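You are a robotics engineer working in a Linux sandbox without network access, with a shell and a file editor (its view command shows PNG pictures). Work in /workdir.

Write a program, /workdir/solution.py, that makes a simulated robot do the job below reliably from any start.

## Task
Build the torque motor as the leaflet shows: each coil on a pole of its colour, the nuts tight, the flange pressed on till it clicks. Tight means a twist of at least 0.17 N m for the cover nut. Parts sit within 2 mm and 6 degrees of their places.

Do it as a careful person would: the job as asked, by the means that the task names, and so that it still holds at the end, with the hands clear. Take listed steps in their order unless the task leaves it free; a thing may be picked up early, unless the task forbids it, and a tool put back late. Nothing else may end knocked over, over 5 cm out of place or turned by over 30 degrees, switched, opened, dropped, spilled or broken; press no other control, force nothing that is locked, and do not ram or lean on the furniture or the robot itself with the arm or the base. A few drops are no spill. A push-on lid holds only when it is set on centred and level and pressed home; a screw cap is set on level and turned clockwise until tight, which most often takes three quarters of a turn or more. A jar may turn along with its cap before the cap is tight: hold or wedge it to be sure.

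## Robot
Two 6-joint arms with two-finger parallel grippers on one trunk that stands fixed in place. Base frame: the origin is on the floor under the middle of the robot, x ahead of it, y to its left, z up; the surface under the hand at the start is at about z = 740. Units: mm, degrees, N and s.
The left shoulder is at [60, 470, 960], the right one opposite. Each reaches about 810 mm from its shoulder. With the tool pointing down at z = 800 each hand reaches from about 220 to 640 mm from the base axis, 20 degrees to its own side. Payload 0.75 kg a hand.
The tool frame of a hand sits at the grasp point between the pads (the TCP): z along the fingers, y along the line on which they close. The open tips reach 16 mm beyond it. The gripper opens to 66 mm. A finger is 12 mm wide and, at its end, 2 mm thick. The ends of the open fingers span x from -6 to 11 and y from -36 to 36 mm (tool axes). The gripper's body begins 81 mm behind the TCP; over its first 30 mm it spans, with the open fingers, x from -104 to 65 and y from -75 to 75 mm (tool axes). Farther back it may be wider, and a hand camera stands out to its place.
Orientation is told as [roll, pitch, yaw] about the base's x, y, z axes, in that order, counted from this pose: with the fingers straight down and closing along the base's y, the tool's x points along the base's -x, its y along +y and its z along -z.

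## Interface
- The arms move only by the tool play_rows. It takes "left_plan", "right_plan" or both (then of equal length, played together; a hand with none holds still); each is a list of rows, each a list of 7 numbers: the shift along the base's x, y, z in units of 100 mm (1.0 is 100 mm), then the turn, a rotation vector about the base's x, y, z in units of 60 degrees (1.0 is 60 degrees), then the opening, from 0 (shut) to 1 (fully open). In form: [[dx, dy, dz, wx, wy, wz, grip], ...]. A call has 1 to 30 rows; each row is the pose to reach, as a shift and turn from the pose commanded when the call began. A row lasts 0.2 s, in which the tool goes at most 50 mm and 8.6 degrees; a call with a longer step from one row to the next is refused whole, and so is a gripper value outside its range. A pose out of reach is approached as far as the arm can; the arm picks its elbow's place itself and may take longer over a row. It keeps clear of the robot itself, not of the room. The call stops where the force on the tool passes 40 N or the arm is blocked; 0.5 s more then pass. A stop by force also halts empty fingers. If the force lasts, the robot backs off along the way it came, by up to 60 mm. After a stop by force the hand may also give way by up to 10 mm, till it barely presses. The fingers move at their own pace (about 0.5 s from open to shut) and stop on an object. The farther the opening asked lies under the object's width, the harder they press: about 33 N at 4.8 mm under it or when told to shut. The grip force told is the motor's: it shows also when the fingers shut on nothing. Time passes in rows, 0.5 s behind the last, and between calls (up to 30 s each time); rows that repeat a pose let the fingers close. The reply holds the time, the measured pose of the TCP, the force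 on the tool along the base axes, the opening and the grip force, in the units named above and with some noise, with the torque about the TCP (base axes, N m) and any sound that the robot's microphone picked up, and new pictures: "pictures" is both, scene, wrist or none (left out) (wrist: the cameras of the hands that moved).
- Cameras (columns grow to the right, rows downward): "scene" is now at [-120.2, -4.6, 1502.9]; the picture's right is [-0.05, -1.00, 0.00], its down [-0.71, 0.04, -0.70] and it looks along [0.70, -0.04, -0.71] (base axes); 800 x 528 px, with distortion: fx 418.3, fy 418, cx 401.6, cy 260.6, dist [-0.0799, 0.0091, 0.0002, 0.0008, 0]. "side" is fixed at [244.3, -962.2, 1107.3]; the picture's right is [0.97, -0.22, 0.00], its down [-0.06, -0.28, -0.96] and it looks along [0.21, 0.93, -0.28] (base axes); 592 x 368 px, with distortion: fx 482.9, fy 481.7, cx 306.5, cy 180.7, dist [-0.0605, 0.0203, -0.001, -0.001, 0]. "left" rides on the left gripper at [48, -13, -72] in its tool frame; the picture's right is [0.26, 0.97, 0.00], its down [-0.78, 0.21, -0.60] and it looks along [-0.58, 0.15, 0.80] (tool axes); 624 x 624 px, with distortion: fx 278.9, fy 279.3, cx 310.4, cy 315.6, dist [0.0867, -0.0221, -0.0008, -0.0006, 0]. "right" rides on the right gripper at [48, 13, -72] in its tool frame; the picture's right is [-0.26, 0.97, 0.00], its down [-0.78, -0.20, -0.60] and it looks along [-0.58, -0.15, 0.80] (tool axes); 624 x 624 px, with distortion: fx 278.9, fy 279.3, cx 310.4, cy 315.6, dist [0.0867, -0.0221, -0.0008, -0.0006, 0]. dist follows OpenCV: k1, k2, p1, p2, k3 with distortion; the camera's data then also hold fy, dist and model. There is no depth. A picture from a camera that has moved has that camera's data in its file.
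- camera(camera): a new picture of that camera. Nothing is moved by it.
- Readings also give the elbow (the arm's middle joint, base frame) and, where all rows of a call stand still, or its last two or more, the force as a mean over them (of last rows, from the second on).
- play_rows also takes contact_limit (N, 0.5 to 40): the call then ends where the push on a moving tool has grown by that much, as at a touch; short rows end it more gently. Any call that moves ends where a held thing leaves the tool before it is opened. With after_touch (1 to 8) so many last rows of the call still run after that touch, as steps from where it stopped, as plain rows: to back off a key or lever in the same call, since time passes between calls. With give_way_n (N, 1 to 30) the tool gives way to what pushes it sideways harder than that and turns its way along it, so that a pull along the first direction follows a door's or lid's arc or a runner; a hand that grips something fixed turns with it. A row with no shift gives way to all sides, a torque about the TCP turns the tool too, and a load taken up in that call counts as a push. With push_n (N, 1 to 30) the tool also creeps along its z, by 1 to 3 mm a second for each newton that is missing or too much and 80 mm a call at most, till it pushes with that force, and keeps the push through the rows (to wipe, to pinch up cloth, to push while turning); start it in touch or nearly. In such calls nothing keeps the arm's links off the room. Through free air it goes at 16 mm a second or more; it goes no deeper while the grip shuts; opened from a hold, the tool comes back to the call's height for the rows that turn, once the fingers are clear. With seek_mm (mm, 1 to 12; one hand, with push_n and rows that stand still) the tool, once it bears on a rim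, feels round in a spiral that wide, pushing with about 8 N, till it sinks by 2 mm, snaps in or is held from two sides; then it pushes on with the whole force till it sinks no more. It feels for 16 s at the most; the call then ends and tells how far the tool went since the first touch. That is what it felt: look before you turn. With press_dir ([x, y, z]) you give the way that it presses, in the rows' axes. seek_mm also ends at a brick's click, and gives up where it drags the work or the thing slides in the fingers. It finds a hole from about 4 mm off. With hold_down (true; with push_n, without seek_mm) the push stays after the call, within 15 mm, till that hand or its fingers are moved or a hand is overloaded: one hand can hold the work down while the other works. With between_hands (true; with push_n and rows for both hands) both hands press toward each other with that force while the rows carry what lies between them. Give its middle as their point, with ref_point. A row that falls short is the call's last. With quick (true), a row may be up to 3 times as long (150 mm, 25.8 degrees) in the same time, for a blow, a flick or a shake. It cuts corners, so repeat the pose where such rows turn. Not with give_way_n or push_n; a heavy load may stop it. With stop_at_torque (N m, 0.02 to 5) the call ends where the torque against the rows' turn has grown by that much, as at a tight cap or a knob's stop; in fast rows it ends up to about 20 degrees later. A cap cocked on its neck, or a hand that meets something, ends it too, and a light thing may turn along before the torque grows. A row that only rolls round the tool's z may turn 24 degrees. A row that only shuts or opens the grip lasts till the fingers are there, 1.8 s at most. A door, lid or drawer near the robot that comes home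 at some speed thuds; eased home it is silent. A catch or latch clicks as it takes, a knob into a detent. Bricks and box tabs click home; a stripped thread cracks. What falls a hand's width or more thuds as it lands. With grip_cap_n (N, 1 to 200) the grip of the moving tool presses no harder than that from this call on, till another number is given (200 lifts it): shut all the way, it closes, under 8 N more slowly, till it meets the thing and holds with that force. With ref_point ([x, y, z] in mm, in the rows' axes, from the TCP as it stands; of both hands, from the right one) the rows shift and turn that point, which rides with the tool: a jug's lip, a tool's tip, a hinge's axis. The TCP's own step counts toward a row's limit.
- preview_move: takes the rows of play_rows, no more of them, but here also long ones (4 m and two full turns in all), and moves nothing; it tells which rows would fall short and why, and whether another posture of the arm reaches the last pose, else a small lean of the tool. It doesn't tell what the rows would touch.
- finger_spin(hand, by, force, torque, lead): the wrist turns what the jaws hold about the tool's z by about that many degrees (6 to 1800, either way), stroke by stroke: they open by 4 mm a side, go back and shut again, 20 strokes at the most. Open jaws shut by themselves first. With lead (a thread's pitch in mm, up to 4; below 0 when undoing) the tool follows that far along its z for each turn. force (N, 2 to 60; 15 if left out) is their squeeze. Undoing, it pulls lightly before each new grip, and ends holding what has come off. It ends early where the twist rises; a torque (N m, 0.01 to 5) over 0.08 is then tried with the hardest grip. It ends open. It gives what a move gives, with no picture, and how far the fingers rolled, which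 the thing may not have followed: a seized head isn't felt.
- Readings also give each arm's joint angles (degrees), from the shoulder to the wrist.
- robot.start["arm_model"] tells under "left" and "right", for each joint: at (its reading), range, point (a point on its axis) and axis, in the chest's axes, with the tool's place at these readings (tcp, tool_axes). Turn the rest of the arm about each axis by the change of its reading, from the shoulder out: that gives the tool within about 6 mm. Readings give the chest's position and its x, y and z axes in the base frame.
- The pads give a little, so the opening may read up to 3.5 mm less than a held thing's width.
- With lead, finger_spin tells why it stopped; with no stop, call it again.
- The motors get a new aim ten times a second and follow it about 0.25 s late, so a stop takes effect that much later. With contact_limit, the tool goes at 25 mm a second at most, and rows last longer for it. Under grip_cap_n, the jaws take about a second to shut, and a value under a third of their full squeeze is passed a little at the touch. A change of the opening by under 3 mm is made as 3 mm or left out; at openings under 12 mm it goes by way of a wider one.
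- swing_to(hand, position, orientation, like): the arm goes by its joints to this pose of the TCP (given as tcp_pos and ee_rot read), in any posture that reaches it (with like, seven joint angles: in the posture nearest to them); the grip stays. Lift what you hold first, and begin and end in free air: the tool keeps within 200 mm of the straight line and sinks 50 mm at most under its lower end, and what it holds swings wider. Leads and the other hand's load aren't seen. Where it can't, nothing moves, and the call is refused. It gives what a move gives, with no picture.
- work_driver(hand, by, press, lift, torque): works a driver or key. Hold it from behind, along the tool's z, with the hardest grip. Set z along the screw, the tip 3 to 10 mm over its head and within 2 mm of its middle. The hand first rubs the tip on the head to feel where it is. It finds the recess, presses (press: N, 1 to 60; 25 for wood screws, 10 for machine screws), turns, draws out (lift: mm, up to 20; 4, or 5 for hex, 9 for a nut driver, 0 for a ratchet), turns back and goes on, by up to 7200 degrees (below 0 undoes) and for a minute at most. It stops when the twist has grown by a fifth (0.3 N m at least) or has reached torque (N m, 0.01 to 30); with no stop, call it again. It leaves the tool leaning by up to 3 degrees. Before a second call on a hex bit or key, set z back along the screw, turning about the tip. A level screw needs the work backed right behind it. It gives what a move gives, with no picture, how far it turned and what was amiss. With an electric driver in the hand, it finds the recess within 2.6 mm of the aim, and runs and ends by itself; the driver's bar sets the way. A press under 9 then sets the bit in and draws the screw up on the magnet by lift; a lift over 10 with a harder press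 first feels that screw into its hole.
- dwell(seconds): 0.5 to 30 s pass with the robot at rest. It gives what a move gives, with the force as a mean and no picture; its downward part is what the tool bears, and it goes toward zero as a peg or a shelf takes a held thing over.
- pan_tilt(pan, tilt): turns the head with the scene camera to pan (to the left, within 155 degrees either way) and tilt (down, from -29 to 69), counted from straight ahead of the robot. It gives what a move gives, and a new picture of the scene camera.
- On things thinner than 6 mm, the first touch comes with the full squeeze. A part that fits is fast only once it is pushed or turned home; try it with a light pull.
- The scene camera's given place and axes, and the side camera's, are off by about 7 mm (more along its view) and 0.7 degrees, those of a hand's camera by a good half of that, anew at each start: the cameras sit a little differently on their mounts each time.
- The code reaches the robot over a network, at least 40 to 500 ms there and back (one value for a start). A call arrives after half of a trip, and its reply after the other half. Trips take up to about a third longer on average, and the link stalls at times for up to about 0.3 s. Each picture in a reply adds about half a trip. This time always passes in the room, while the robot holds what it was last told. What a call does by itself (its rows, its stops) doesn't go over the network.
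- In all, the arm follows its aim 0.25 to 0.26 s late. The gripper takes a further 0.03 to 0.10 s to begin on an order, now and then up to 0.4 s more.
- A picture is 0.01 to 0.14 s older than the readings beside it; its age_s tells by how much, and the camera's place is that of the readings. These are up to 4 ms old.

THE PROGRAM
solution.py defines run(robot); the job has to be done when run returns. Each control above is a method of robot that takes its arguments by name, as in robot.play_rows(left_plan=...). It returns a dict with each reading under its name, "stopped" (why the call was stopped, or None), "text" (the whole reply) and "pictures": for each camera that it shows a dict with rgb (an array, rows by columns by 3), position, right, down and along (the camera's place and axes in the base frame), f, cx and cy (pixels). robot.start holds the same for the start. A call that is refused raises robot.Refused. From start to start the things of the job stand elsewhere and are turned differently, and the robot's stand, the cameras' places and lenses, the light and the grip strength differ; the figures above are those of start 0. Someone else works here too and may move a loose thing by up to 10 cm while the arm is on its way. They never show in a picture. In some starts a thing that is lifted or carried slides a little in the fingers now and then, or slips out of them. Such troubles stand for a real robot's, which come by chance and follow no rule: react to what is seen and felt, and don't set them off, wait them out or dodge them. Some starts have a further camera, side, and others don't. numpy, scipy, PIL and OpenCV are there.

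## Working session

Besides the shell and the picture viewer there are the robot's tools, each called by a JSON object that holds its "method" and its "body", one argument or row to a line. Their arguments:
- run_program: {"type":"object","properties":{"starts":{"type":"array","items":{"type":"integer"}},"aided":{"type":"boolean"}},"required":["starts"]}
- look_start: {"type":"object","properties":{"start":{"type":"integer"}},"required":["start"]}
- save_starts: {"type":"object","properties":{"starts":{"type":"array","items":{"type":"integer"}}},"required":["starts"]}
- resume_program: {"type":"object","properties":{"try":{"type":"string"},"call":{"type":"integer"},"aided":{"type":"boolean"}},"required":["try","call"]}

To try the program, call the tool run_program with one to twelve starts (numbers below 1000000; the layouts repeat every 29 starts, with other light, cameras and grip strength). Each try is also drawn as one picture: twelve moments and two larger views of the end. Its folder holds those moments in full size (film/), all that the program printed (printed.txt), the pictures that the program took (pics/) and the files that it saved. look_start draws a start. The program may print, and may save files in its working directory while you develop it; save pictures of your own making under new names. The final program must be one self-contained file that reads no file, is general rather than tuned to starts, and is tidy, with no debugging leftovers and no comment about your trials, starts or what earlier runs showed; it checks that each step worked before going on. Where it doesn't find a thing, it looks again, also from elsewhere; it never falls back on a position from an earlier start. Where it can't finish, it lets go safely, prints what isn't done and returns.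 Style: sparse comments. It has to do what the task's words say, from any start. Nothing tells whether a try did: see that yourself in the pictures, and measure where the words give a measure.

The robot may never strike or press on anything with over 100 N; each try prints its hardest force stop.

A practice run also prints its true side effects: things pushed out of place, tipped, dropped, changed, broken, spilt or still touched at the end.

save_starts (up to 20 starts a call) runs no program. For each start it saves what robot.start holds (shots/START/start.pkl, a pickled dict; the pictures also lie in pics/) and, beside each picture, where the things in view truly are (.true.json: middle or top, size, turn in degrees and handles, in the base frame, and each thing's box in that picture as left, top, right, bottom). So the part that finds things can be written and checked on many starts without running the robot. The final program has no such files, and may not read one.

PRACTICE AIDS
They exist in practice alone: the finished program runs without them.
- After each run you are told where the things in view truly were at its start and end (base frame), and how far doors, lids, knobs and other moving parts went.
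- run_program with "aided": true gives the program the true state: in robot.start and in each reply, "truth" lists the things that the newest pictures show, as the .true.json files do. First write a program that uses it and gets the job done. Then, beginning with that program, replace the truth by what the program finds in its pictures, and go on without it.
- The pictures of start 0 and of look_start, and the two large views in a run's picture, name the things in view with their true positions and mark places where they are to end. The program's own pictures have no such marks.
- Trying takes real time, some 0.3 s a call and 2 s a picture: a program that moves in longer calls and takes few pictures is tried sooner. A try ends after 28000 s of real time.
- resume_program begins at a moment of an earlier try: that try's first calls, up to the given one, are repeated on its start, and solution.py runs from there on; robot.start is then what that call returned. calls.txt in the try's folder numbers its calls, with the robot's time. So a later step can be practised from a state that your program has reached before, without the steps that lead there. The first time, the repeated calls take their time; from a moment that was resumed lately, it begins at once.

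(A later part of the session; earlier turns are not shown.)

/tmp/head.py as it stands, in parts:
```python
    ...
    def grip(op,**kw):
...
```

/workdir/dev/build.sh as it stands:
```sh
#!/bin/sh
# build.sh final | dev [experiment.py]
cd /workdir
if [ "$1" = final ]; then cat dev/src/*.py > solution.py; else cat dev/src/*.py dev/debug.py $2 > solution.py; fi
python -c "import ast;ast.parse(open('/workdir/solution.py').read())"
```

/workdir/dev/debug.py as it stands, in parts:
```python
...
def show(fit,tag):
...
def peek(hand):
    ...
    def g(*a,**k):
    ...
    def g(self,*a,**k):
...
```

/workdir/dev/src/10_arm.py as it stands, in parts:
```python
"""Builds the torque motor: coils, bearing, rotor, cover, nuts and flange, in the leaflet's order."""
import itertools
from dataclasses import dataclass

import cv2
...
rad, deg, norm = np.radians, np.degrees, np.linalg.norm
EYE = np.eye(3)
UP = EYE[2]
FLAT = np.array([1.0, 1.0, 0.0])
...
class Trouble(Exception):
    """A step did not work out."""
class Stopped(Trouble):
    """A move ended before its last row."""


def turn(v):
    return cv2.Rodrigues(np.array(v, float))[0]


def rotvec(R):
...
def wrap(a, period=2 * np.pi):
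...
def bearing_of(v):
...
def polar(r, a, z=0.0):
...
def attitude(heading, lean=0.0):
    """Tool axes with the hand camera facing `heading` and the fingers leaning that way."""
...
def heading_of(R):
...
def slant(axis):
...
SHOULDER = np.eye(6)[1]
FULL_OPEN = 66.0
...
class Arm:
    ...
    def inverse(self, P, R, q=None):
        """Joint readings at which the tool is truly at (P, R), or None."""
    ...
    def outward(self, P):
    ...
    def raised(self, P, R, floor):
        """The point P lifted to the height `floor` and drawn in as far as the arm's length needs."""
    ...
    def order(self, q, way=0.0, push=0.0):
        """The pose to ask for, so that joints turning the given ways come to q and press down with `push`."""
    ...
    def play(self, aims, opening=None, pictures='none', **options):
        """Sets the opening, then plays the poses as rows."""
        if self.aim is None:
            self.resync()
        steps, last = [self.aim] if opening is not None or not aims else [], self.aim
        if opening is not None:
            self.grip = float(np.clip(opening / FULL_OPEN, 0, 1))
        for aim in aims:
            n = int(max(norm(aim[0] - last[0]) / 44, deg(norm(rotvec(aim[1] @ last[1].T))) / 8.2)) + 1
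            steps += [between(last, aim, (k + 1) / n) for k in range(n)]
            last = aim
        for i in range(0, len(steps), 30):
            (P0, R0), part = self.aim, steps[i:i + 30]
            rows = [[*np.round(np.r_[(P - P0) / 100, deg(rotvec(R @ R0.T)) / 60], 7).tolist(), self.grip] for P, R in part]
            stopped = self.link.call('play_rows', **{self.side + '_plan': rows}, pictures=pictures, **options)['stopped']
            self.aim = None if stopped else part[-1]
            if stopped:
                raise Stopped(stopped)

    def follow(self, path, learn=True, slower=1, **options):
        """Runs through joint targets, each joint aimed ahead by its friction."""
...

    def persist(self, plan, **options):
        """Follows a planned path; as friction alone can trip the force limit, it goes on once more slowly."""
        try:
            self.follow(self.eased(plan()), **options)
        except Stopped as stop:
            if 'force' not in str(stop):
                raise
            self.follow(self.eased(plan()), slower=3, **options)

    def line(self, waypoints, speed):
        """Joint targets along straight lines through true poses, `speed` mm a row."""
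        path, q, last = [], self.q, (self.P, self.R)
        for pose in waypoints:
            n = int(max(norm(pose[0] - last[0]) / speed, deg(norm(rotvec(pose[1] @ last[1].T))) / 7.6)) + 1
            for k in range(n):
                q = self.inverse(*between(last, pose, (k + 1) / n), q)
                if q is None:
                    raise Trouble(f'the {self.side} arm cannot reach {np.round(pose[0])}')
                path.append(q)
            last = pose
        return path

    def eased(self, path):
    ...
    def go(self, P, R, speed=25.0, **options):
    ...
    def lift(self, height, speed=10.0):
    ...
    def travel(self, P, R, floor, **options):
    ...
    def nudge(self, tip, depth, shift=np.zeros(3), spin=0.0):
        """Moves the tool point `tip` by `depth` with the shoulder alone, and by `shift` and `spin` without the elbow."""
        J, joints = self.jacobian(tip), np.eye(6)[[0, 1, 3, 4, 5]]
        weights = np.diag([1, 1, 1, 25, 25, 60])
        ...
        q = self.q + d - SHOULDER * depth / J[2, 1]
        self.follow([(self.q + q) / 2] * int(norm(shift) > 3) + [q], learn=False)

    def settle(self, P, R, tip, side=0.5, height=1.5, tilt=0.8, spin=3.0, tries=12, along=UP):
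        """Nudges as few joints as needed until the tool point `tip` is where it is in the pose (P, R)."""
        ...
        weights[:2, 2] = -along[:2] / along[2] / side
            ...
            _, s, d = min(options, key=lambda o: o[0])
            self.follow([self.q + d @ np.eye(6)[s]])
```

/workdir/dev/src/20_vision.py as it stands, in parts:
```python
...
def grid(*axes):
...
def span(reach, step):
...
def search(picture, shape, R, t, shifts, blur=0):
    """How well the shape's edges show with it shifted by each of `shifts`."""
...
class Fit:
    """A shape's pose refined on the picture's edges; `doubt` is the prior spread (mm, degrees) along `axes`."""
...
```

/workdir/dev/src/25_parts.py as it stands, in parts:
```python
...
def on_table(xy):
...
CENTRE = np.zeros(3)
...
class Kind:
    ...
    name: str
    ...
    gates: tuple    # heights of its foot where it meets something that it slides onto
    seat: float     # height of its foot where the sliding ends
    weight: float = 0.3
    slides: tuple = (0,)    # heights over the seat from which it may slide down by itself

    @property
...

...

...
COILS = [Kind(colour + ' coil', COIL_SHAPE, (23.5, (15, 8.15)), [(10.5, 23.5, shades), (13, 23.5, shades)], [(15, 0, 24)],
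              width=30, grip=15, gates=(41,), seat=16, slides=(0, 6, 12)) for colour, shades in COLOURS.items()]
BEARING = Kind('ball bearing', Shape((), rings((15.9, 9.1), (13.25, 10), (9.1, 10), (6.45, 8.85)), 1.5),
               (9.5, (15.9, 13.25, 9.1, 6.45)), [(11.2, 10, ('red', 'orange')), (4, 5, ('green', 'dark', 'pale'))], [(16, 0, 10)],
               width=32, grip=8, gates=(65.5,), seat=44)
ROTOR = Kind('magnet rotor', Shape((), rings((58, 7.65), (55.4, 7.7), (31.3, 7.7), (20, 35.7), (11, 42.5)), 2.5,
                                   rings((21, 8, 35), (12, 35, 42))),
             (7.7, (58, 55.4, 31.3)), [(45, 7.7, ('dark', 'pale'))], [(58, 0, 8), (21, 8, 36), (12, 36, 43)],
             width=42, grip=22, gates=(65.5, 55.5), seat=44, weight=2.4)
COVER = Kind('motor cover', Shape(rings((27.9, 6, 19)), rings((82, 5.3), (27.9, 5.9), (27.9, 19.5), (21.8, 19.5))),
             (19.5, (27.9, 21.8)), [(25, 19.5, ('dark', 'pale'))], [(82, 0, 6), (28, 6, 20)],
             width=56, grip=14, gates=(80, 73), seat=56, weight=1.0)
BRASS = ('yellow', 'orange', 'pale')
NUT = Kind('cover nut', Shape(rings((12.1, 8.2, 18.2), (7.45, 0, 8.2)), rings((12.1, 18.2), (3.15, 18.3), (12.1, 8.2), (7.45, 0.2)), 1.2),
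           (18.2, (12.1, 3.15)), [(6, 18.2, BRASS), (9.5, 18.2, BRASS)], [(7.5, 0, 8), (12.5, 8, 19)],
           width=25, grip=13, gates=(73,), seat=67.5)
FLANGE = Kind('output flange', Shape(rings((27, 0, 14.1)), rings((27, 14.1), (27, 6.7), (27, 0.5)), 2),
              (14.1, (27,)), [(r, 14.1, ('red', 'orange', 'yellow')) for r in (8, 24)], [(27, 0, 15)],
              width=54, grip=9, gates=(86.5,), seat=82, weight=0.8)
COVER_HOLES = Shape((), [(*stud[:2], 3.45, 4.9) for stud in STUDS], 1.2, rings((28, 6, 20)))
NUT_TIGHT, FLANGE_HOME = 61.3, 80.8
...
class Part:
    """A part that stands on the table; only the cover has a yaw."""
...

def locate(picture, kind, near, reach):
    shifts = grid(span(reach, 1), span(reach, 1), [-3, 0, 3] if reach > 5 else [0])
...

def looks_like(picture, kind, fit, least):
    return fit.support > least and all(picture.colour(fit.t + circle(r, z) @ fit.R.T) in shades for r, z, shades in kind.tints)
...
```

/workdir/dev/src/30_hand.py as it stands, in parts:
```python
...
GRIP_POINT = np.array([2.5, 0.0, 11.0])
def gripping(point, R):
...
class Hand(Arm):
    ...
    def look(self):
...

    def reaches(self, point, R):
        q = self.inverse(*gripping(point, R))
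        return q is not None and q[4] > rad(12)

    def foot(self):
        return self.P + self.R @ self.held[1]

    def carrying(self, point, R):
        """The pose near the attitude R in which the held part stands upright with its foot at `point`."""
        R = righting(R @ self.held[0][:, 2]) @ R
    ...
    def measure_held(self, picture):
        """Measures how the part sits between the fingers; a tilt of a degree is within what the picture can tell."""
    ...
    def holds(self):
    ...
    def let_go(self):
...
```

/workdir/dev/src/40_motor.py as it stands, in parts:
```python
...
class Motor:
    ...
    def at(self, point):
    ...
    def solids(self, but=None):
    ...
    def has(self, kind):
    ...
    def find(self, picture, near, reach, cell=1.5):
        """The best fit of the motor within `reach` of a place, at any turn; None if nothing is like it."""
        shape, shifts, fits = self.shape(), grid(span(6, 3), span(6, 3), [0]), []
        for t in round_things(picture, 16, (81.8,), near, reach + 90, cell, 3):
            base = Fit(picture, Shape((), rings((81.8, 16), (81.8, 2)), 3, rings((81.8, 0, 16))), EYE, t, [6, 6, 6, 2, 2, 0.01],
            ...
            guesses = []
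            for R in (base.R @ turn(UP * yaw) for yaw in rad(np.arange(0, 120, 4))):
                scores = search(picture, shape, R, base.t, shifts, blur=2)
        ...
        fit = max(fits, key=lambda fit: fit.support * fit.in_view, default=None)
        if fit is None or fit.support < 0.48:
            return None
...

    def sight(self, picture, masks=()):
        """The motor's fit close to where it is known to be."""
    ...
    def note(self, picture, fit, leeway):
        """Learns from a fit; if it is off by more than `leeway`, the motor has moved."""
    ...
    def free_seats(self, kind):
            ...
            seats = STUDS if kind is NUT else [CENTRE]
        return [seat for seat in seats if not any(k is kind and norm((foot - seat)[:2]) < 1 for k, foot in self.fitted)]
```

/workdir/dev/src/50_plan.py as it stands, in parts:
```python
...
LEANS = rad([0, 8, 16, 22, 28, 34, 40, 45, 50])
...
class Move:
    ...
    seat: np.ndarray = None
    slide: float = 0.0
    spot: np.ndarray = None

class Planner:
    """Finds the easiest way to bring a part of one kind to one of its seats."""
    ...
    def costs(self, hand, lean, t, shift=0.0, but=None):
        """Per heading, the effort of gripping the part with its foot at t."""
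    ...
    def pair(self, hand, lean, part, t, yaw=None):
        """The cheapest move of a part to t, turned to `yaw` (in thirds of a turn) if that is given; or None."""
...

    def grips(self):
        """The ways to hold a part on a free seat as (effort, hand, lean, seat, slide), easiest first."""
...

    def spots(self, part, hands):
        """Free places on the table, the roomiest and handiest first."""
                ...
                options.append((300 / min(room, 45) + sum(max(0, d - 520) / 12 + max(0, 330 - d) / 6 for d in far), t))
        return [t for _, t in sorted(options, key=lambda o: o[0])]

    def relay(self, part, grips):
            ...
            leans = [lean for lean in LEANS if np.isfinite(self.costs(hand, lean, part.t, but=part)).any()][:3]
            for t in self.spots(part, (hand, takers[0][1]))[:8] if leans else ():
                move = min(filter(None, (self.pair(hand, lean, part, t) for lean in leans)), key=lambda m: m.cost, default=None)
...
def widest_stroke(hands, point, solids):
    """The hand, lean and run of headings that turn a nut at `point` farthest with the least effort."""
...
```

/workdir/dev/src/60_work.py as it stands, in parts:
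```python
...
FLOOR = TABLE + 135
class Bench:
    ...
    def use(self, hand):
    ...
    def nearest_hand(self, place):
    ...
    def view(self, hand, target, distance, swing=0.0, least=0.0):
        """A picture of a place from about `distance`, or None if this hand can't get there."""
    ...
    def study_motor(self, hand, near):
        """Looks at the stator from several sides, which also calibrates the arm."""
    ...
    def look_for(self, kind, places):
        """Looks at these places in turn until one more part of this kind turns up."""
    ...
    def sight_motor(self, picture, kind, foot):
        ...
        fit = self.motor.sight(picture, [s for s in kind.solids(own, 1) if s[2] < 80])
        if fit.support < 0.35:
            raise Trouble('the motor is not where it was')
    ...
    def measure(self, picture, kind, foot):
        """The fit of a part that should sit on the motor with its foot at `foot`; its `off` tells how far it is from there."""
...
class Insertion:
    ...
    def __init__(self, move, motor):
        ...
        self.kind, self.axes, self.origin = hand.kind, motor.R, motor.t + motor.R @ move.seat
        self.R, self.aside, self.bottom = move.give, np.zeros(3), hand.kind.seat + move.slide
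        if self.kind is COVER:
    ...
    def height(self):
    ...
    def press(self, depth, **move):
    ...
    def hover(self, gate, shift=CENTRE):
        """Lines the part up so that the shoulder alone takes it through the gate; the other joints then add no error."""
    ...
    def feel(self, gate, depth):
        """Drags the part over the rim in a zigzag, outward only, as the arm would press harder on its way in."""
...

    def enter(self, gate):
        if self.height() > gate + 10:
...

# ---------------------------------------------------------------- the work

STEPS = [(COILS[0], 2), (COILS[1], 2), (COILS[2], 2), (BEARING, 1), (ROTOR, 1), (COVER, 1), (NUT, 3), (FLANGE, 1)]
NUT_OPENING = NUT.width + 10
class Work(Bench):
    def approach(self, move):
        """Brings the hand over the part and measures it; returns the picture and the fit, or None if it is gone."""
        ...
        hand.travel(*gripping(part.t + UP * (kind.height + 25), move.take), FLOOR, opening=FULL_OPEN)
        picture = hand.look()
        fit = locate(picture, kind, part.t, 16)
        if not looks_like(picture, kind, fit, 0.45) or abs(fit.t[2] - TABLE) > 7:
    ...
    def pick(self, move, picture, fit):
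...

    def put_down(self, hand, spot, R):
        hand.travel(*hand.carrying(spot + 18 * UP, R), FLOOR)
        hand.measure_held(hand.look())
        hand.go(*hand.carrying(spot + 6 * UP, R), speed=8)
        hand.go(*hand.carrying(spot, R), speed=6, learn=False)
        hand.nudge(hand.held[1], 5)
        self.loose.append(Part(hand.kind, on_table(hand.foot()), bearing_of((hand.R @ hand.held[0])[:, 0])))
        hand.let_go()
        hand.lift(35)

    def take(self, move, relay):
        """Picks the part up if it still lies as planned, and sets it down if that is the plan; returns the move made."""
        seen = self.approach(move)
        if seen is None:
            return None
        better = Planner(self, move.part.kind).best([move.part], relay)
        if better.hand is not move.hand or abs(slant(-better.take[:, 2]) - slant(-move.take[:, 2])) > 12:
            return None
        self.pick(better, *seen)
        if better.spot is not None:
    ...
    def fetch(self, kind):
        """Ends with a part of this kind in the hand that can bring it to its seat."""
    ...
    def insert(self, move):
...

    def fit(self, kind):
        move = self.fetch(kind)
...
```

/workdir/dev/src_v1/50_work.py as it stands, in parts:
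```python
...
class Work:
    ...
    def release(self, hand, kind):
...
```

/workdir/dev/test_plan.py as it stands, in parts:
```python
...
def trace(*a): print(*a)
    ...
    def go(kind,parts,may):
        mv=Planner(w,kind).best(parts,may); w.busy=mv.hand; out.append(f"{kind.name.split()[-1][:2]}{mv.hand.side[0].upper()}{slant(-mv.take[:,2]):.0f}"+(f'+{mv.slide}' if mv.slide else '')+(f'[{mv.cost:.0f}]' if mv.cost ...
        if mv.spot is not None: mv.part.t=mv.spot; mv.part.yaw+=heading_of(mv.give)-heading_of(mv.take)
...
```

```bash
cd /workdir; python - <<'E'
def sub(f,old,new,n=1):
    s=open(f).read(); assert s.count(old)>=1,(f,old); assert n!=1 or s.count(old)==1,(f,old,s.count(old)); open(f,'w').write(s.replace(old,new))
def between(f,a,b,new):
    s=open(f).read(); i=s.index(a); j=s.index(b,i) if b else len(s); open(f,'w').write(s[:i]+new+s[j:])
f='dev/src/10_arm.py'
sub(f,"import itertools\n","import itertools\nfrom contextlib import suppress\n")
sub(f,'''    """A move ended before its last row."""
''','''    """A move ended before its last row."""


class Overload(Stopped):
    """A move ended at the force limit, which the joints' friction alone can trip far out."""
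''')
sub(f,"raise Stopped(stopped)","raise (Overload if 'force' in stopped or 'blocked' in stopped else Stopped)(stopped)")
between(f,"    def persist(","    def line(",'''    def persist(self, plan, **options):
        """Follows a planned path, and after an overload once more and slowly."""
        try:
            self.follow(self.eased(plan()), **options)
        except Overload:
            self.follow(self.eased(plan()), slower=3, **options)

''')
sub(f,'''        self.follow([(self.q + q) / 2] * int(norm(shift) > 3) + [q], learn=False)''','''        with suppress(Overload):
            self.follow([(self.q + q) / 2] * int(norm(shift) > 3) + [q], learn=False)''')
sub(f,'''            self.follow([self.q + d @ np.eye(6)[s]])''','''            with suppress(Overload):
                self.follow([self.q + d @ np.eye(6)[s]])''')
f='dev/src/25_parts.py'
sub(f,'''    slides: tuple = (0,)    # heights over the seat from which it may slide down by itself
''','''    slide: float = 0.0  # the last of the way, which it slides by itself
''')
sub(f,'''    seat: float     # height of its foot where the sliding ends
''','''    seat: float     # height of its foot where the sliding ends
    top: tuple      # radius and height at which the fingertips can press it down
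''')
sub(f,"seat=16, slides=(0, 6, 12))","seat=16, top=(10, 24), slide=12)")
sub(f,"gates=(65.5,), seat=44)","gates=(65.5,), seat=44, top=(10, 10))")
sub(f,"seat=44, weight=2.4)","seat=44, top=(14, 36), weight=2.4)")
sub(f,"seat=56, weight=1.0)","seat=56, top=(23.5, 20), weight=1.0)")
sub(f,"seat=67.5)","seat=67.5, top=(6, 18.3))")
sub(f,"seat=82, weight=0.8)","seat=82, top=(7, 14.2), weight=0.8)")
f='dev/src/30_hand.py'
between(f,"    def reaches(","    def foot(",'''    def reaches(self, point, R):
        """Whether it gets there from above without straightening or winding up its wrist."""
        postures = (self.inverse(*self.above(gripping(point, R), rise)) for rise in (0, 45))
        return all(q is not None and q[4] > rad(12) and abs(q[3]) < rad(110) and abs(q[5]) < rad(165) for q in postures)

    def above(self, pose, rise):
        return self.raised(*pose, pose[0][2] + rise), pose[1]

''')
f='dev/src/40_motor.py'
sub(f,"for R in (base.R @ turn(UP * yaw) for yaw in rad(np.arange(0, 120, 4))):","for R in (base.R @ turn(UP * yaw) for yaw in yaws):")
sub(f,'''        """The best fit of the motor within `reach` of a place, at any turn; None if nothing is like it."""
        shape, shifts, fits = self.shape(), grid(span(6, 3), span(6, 3), [0]), []
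''','''        """The best fit of the motor within `reach` of a place, or None; its outline repeats every third of a turn."""
        shape, shifts, fits = self.shape(), grid(span(6, 3), span(6, 3), [0]), []
        yaws = rad(np.arange(-60, 60, 4)) + (self.yaw if self.calibration.places else 0)
''')
between(f,"        if fit is None or fit.support < 0.48:","    def sight(",'''        return fit if fit and fit.support > (0.4 if self.has(COVER) else 0.48) else None

''')
sub(f,"norm((foot - seat)[:2]) < 1 for","norm((foot - seat)[:2]) < 5 for")
f='dev/src/50_plan.py'
sub(f,"    slide: float = 0.0\n","")
between(f,"    def grips(self","    def spots(self",'''    def release(self, seat):
        return self.motor.at(seat + (self.kind.seat + self.kind.slide) * UP)

    def grips(self):
        """The ways to hold a part on a free seat as (effort, hand, lean, seat), easiest first."""
        grips = [(self.costs(hand, lean, self.release(seat)).min(), hand, lean, seat)
                 for hand, lean, seat in itertools.product(self.work.hands, LEANS, self.motor.free_seats(self.kind))]
        grips = sorted((grip for grip in grips if np.isfinite(grip[0])), key=lambda grip: grip[0])
        if not grips:
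            raise Trouble(f'no hand reaches the seat of the {self.kind.name}')
        hardest = max((grip[3] for grip in grips), key=lambda seat: min(g[0] for g in grips if g[3] is seat))
        return [grip for grip in grips if grip[3] is hardest or self.kind is not NUT]

    def direct(self, part, grips):
        moves = []
        for _, hand, lean, seat in grips:
            move = self.pair(hand, lean, part, self.release(seat), self.motor.yaw if self.kind is COVER else None)
            if move:
                move.seat = seat
                moves.append(move)
        return min(moves, key=lambda move: move.cost, default=None)

''')
sub(f,'''        return [t for _, t in sorted(options, key=lambda o: o[0])]
''','''        spots = []
        for _, t in sorted(options, key=lambda o: o[0]):
            spots += [t] if all(norm(t - spot) > 30 for spot in spots) else []
        return spots
''')
sub(f,"takers[0][1]))[:8]","takers[0][1]))[:10]")
f='dev/src/60_work.py'
sub(f,"hand.kind.seat + move.slide","hand.kind.seat + hand.kind.slide")
between(f,"    def enter(self","# ---------------------------------------------------------------- the work",'''    def move_to(self, height, speed):
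        with suppress(Overload):
            self.hand.go(*self.pose(height), speed=speed, learn=False)

    def enter(self, gate):
        if self.height() > gate + 10:
            self.move_to(gate + 4, 6)
        self.hover(gate)
        for depth in (4, 7):
            if self.height() > gate - 2.5:
                self.press(self.height() - gate + depth)
        for depth in (4, 7):
            if self.height() > gate - 2.5:
                self.feel(gate, depth)
        return self.height() < gate - 2.5

    def sink(self):
        """Lowers the part as far as it goes readily; one that binds comes free when it is let go."""
        stalls, out = 0, polar(1, self.hand.outward(self.origin))
        while self.height() > self.bottom + 1.2 and stalls < (2 if self.kind.slide else 4):
            before = self.height()
            self.aside = self.place() * FLAT * (0.3 if self.kind is ROTOR else 0.7)
            if before > self.bottom + 3:
                self.move_to(max(before - 7, self.bottom + 0.5), 4)
            if before - self.height() < 1:
                stalls += 1
                self.press(2 + 2 * stalls, shift=(stalls > 1) * (-1) ** stalls * (2.5 * np.cross(UP, out) + 0.5 * out))

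    def run(self):
        if all(self.enter(gate) for gate in self.kind.gates):
            self.sink()
            return True
        self.move_to(self.kind.gates[0] + 9, 8)
        return False


''')
sub(f,"if fit.support < 0.35:","if fit.support < 0.3:")
between(f,"    def put_down(","    def take(",'''    def put_down(self, hand, spot, R):
        hand.travel(*hand.carrying(spot + 18 * UP, R), FLOOR)
        with suppress(Trouble):
            hand.measure_held(hand.look())
        if not hand.holds():
            raise Trouble(f'the {hand.kind.name} is lost')
        hand.go(*hand.carrying(spot + 6 * UP, R), speed=8)
        hand.go(*hand.carrying(spot, R), speed=6, learn=False)
        hand.nudge(hand.held[1], 5)
        self.loose.append(Part(hand.kind, on_table(hand.foot()), bearing_of((hand.R @ hand.held[0])[:, 0])))
        hand.let_go()
        hand.lift(35)

''')
between(f,"        seen = self.approach(move)\n        if seen is None:\n            return None\n        better","        self.pick(better",'''        seen = self.approach(move)
        better = seen and Planner(self, move.part.kind).best([move.part], relay)
        if seen and (better.hand is not move.hand or norm(rotvec(better.take @ move.take.T)) > rad(15)):
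            seen = self.approach(better)
        if seen is None:
            return None
''')
between(f,"    def fit(self, kind)",None,'''    def press_down(self, hand, kind, fit, pushes):
        """Presses on a part with both fingertips, harder and harder, until it clicks."""
        clicks, R = self.link.clicks, attitude(heading_of(hand.R), rad(slant(-hand.R[:, 2])))
        tip = np.array([3 if slant(-R[:, 2]) < 4 else 7.5, 0, 16.5])
        top = fit.t + kind.top[1] * UP
        hand.go(top + 8 * UP - R @ tip, R, opening=2 * kind.top[0])
        hand.settle(top + 4 * UP - R @ tip, R, tip, side=1, height=2, tries=6)
        q = hand.line([(top - R @ tip, R)], 25)[-1]
        with suppress(Overload):
            for push in pushes:
                if self.link.clicks == clicks:
                    hand.play([hand.order(q, SHOULDER, push)] * 2)
                    trace('press', push, hand.P + hand.R @ tip - top, self.link.reading[hand.side + '_force'], self.link.clicks)
        hand.lift(30)
        hand.play([], FULL_OPEN)

    def inspect(self, hand, kind, foot):
        """The fit of a part on or over its seat, seen from where the hand is or else from above; None if it isn't there."""
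        for swing in (None, 0.0, 0.6):
            picture = hand.look() if swing is None else self.view(hand, self.motor.at(foot + kind.grip * UP), 90, swing)
            fit = picture and self.measure(picture, kind, foot)
            if fit and looks_like(picture, kind, fit, 0.5):
                self.motor.note(picture, fit.motor, 2.5)
                return fit
        return None

    def fit(self, kind):
        move = self.fetch(kind)
        hand, foot = move.hand, move.seat + kind.seat * UP
        try:
            self.insert(move)
        except Trouble:
            self.recover()
        for push in (6, 12, 18, None):
            fit = self.inspect(hand, kind, foot)
            if fit is None:
                raise Trouble(f'the {kind.name} is not on its seat')
            if fit.off[2] < (3 if kind in (NUT, FLANGE) else 1.7) and fit.tilt < 5:
                self.motor.fitted.append((kind, foot + fit.off * FLAT * (kind is ROTOR)))
                return
            if push:
                hand.travel(*gripping(fit.t + UP * (kind.height + 25), move.give), FLOOR)
                self.press_down(hand, kind, fit, (push / 2, push))
        raise Trouble(f'the {kind.name} does not go down')

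    def tighten(self, foot):
        """Screws the nut down stroke by stroke, the last ones short, since a slipping grip walks off the nut."""
        hand, lean, headings = widest_stroke(self.hands, self.motor.at(foot * FLAT + UP * (NUT_TIGHT + NUT.grip)),
                                             self.motor.solids(but=foot))
        middle, half = headings.mean(), np.ptp(headings) / 2
        self.use(hand)
        hand.travel(*gripping(self.motor.at(foot + UP * 40), attitude(middle, lean)), FLOOR, opening=FULL_OPEN)
        point = self.measure(hand.look(), NUT, foot).t + NUT.grip * UP

        def pose(swing):
            return gripping(point, attitude(middle + swing, lean))

        def swing_to(swing, **options):
            now = wrap(heading_of(hand.R) - middle)
            poses = [pose(s) for s in np.linspace(now, swing, 2 + int(abs(swing - now) / rad(7.5)))[1:]]
            with suppress(Overload):
                hand.follow(hand.line(poses, 25), learn=False, **options)

        hand.go(pose(0)[0] + 15 * UP, pose(0)[1], opening=NUT_OPENING)
        hand.go(*pose(0), speed=8)
        tight, rolled = 0, 0.0
        for stroke in range(160):
            last = foot[2] < NUT_TIGHT + 0.3 + 2 * half / (2 * np.pi)
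            reach = min(half, rad(22)) if last else half
            swing_to(reach, opening=NUT_OPENING)
            if stroke % 3 == 0:
                picture, shifts = hand.look(), grid(*[span(4, 1)] * 3) + point - NUT.grip * UP
                t = shifts[search(picture, NUT.shape, EYE, CENTRE, shifts).argmax()] if 0 else None
                near = point - NUT.grip * UP
                fit = refine(picture, NUT.shape, near, grid(*[span(4, 1)] * 3))
                trace('  nut', fit.t - near, round(fit.support, 2)); show(fit, 'nut')
                if fit.support < 0.5:
                    raise Trouble('the nut is not between the fingers')
                point = fit.t + NUT.grip * UP
            hand.settle(*pose(reach), GRIP_POINT, side=1.5, height=2, tilt=2, spin=6, tries=4)
            start = wrap(heading_of(hand.R) - middle)
            try:
                swing_to(-reach, opening=0, **{'stop_at_torque': 0.22} if last else {})
                felt = -hand.torque @ hand.R[:, 2] > 0.1 + 0.15 * np.cos(lean)
            except Stopped as stop:
                felt = 'torque' in str(stop)
            turned = (start - wrap(heading_of(hand.R) - middle)) / (2 * np.pi)
            rolled += turned
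            trace('rolled', round(rolled * 360), (hand.P + hand.R @ GRIP_POINT - point) @ attitude(heading_of(hand.R)), hand.opening, round(-hand.torque @ hand.R[:, 2], 2), round(hand.torque[2], 2), felt, peek(hand))
            drop = min(turned, foot[2] - NUT_TIGHT)
            foot[2] -= drop
            point = point - drop * UP
            tight += felt and last
            if tight >= 3 or rolled > 8:
                break
        hand.play([], NUT_OPENING)
        hand.lift(30)
        fit = self.inspect(hand, NUT, foot)
        if tight < 3 or fit is None or fit.off[2] > 1.7:
            raise Trouble('a nut did not get tight')

    def press_flange(self, foot):
        hand = self.busy
        if self.link.clicks == self.clicks_before:
            self.press_down(hand, FLANGE, self.inspect(hand, FLANGE, foot), (4, 10, 14, 17, 20, 23, 26, 30))
        self.inspect(hand, FLANGE, foot)
        if self.link.clicks == self.clicks_before:
            raise Trouble('the flange did not click')

    def recover(self):
        """Gets the hand empty and clear, and looks for what it lost and at the motor."""
        hand = self.busy
        if hand is None:
            return
        if hand.holds():
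            with suppress(Trouble):
                hand.lift(30)
                self.put_down(hand, *hand.origin)
        lost, place = hand.kind, hand.P
        hand.let_go()
        hand.lift(40)
        if lost:
            self.look_for(lost, [(place, 0.0), (place, 0.8)])
        if self.table_edge is not None:
            self.calibration.places.append(self.calibration.places[-1].copy())
            self.study_motor(self.nearest_hand(self.motor.t), self.motor.t)

    def insist(self, step, *arguments):
        for attempt in range(4):
            try:
                return step(*arguments)
            except Trouble:
                self.recover()
                if attempt == 3:
                    raise

    def build(self):
        if self.table_edge is None:
            self.insist(self.prepare)
        for kind, count in STEPS:
            if kind is COVER and not self.motor.has(COVER):
                self.insist(self.clear_the_way)
            self.clicks_before = self.link.clicks
            while self.motor.has(kind) < count:
                self.insist(self.fit, kind)
                if kind in (NUT, FLANGE):
                    self.insist(self.tighten if kind is NUT else self.press_flange, self.motor.fitted[-1][1])
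        self.use(None)


def run(robot):
    Work(robot).build()
''')
sub(f,'''                picture, shifts = hand.look(), grid(*[span(4, 1)] * 3) + point - NUT.grip * UP
                t = shifts[search(picture, NUT.shape, EYE, CENTRE, shifts).argmax()] if 0 else None
''','''                picture = hand.look()
''')
f='dev/src/25_parts.py'
between(f,"def locate(","def looks_like",'''def refine(picture, shape, near, shifts):
    """The fit of an upright shape at the best of the shifts from a place."""
    best = near + shifts[search(picture, shape, EYE, near, shifts).argmax()]
    return Fit(picture, shape, EYE, best, [2, 2, 3, 0.6, 0.6, 0.01])


def locate(picture, kind, near, reach):
    return refine(picture, kind.shape, on_table(near), grid(span(reach, 1), span(reach, 1), [-3, 0, 3] if reach > 5 else [0]))


''')
E
sed -i "s/+(f'+{mv.slide}' if mv.slide else '')//" dev/test_plan.py
export OMP_NUM_THREADS=1 OPENBLAS_NUM_THREADS=1; (python dev/test_plan.py 0 22 25 28 15 11 14 1 2 4 5 7 8 10 12 > /tmp/p1.txt &  python dev/test_plan.py 29 51 54 57 3 6 9 21 23 13 16 17 18 19 20 24 26 27 > /tmp/p2.txt; wait); cat /tmp/p1.txt /tmp/p2.txt
```

```text
0(0): coR0 coL28 coR0 coR34 coR16 coL40 beL34 roR8 early flR40> coR8 nuR22 (r22/144) nuL16 (r8/176) nuR22 (r0/240) flR0 10s
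22(22): coL0> coR28 coL0[59]> coR45[45] coR28 coL0[50]> coR50[36] coR34 coL50 beL0[36]> beR34 roR45[48] coR40 nuR50 (l50/56) nuR50 (r45/40) nuR16 (r22/136) flL0[37]> flR40 7s
25(25): coL28 coL50[51] coR34 coL40 coL28 coL0> coR34 beL40 roR50[51] coR45 nuR40 (r50/64) nuL28 (l40/104) nuL34 (r28/128) flL40 5s
28(28): coR16 coL16 coL8 coL28 coL16 coL22 beL16 roR40 early nuR45[41]> coR22 nuL28 (l34/96) nuR0 (r0/240) nuL0 (l0/160) flL16 14s
15(15): coR22 coR45 coR22 coL45 coL45 coL28[43]> coR40 beL0> beR34 roR50[39] coR34 nuL50 (l50/32) nuR28 (r40/112) nuR22 (r28/128) flL0[35]> flR34 8s
11(11): coR16 coL40 coL28 coL28[39]> coR34 coR16 coL40 beL40 roR50 coR28 nuR45 (r50/72) nuL28 (l22/104) nuR8 (r8/200) flL40 7s
14(14): coL28 coL34 coL16 coL34 coL16 coL40 beL28 roR45[46] coR40 nuR34 (r45/88) nuL22 (l28/116) nuL22 (r22/128) flL28 7s
1(1): coL0> coR0 coL8> coR28 coR0 coR22 coR34 coR34 beL40> beR8 roR16 coR16 nuR22 (r28/120) nuR40 (r22/128) nuL0> nuR0 (r0/240) flL22> flR8 15s
2(2): coL0 coL8 coL0 coL16 coL0 coL8 beL16 roL34 coR0> coL16 nuL8 (l16/136) nuL8 (l0/160) nuL22 (l0/168) flL0 11s
4(4): coR16 coL28 coL22 coL16> coR8 coR0 coL34 beL34 roR8 coR8 nuR22 (r28/128) nuL16 (r16/168) nuL0> nuR0 (r0/240) flL45 12s
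5(5): coL22 coR28 coR8 coL0> coR22 coL28 coL34 beL28 roR22 coR16 nuR28 (r45/112) nuL16 (l16/124) nuL40 (r0/240) flL34 9s
7(7): coL8 coL8 coL0 coL8 coL0 coL16 beR16> beL0 roR0> roL0 coR0> coL0 nuL22 (l8/140) nuL34 (l0/156) nuR34> nuL0 (l0/168) flL0 22s
8(8): coL16 coL34> coR0 coL16 coR34 coL28 coL28 beL28 roR16 coR8 nuR22 (r28/128) nuL8 (r16/160) nuR0 (r0/240) flL28 12s
10(10): coL34 coL0> coR8 coR34 coR40 coR16 coL28> coR0 beL0> beR0 roR0 coR0 nuR16 (r16/144) nuR22 (r0/240) nuL28 (r0/240) flL16> flR0 14s
12(12): coL16 coL34 coL8 coL34 coL16 coL34 beL22 roR50[35] coR28 nuL22 (l28/108) nuR22 (r28/128) nuL8 (l0/160) flL22 9s
29(0): coR0 coL28 coR0 coR34 coR16 coL40 beL34 roR8 early flR40> coR8 nuR22 (r22/144) nuL16 (r8/176) nuR22 (r0/240) flR0 10s
51(22): coL0> coR28 coL0[56]> coR45[43] coR28 coL0[50]> coR50[36] coR34 coL50 beL0[36]> beR34 roR45[48] coR40 nuR50 (l50/48) nuR50 (r45/40) nuR16 (r22/136) flL0[37]> flR40 9s
54(25): coL28 coL50[52] coR34 coL40 coL28 coR34 beL40 roR50[52] coR45 nuR40 (r45/64) nuL28 (l40/100) nuL34 (r28/128) flL40 4s
57(28): coR16 coL16 coL8 coL28 coL16 coL22 beL16 roR40 early nuR45[41]> coR22 nuL28 (l34/96) nuR0 (r0/240) nuL0 (l0/160) flL16 14s
3(3): coL0 coL22 coL0 coL16 coL8 coL22 beL0 roR0[48]> roL40 coR0> coL22 nuL16 (l22/120) nuL8 (l8/160) nuL0 (l0/172) flL8 11s
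6(6): coR16 coR34 coR8 coL0[35]> coR34 coR28 coL0> coR28 beR45 roR34 coR22 nuR40 (r45/72) nuR22 (r28/128) nuR8 (r0/240) flL50[42]> flR22 8s
9(9): coL0> coR8 coL22> coR22 coR8 coL0> coR22 coL8> coR0 coL8> coR28 beL0> beR16 roR28 coR16 nuR34 (r45/96) nuR16 (r16/152) nuR34 (r0/240) flL22> flR16 16s
21(21): coL16 coL34 coL8 coL34 coL16 coL28 beL22 roR16[49]> roL34 coR50[36] nuL34 (l45/88) nuL22 (r34/112) nuL0 (l0/168) flL22 8s
23(23): coL8 coL34 coL16 coL50 coR8 coL16 beL28 roR22 coR16 nuL22 (l28/104) nuR0 (r0/240) nuR40 (r0/240) flL22 13s
13(13): coL0 coL8 coL0 coL8 coL0 coL16 beL8 roL40 coR34> coL16 nuL0 (l0/164) nuL0 (l0/176) nuL22 (l0/176) flL0 13s
16(16): coL16 coR28 coL16 coL8> coR0 coL22 coL34 beL40 roR0 coR0 nuR22 (r28/128) nuL16 (r0/240) nuL28> nuR0 (r0/240) flL28 14s
17(17): coR0 coR34 coL0> coR0 coL8> coR0 coR8 coR34 beR16 roR0 coR0 nuR8 (r0/240) nuR22 (r0/240) nuR45> nuR0 (r0/240) flR16 15s
18(18): coL0 coL16 coL0 coL8 coL0 coL16 beL0 roL40 coR0> coL8 nuL16 (l16/124) nuL16 (l16/136) nuL0 (l0/172) flL8 10s
19(19): coR40 coL34> coR0 coR16 coR16 coL16> coR0 coL16> coR0 beL22> beR0 roR0 coR0 nuR8 (r0/240) nuR16 (r0/240) nuR22 (r0/240) flL0> flR0 20s
20(20): coL8 coR16 coL8 coL34 coL16 coL22 beL16 roR45 coR28 nuL28 (l40/100) nuR8 (r8/208) nuL0 (l0/164) flL16 10s
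24(24): coR28 coL28> coR0 coR0 coR0 coR8 coR22 beL50> beR0 roR0 coR0 nuR0 (r0/240) nuR28 (r0/240) nuL0> nuR0 (r0/240) flL16> flR0 14s
26(26): coR8 coR40 coR34 coR45 coR0 coL0> coR16 beL0> beR0 roR0 coR16 nuR16 (r16/144) nuR28 (r0/240) nuR34 (r0/240) flL22> flR0 15s
27(27): coL16 coR16 coL8 coL34 coL22 coL28 beL22 roR45 coR28 nuL40 (l45/80) nuL34 (r8/224) nuR45 (l0/164) flL28 9s
```

```bash
cd /workdir; dev/build.sh dev
```

```text
(no output)
```

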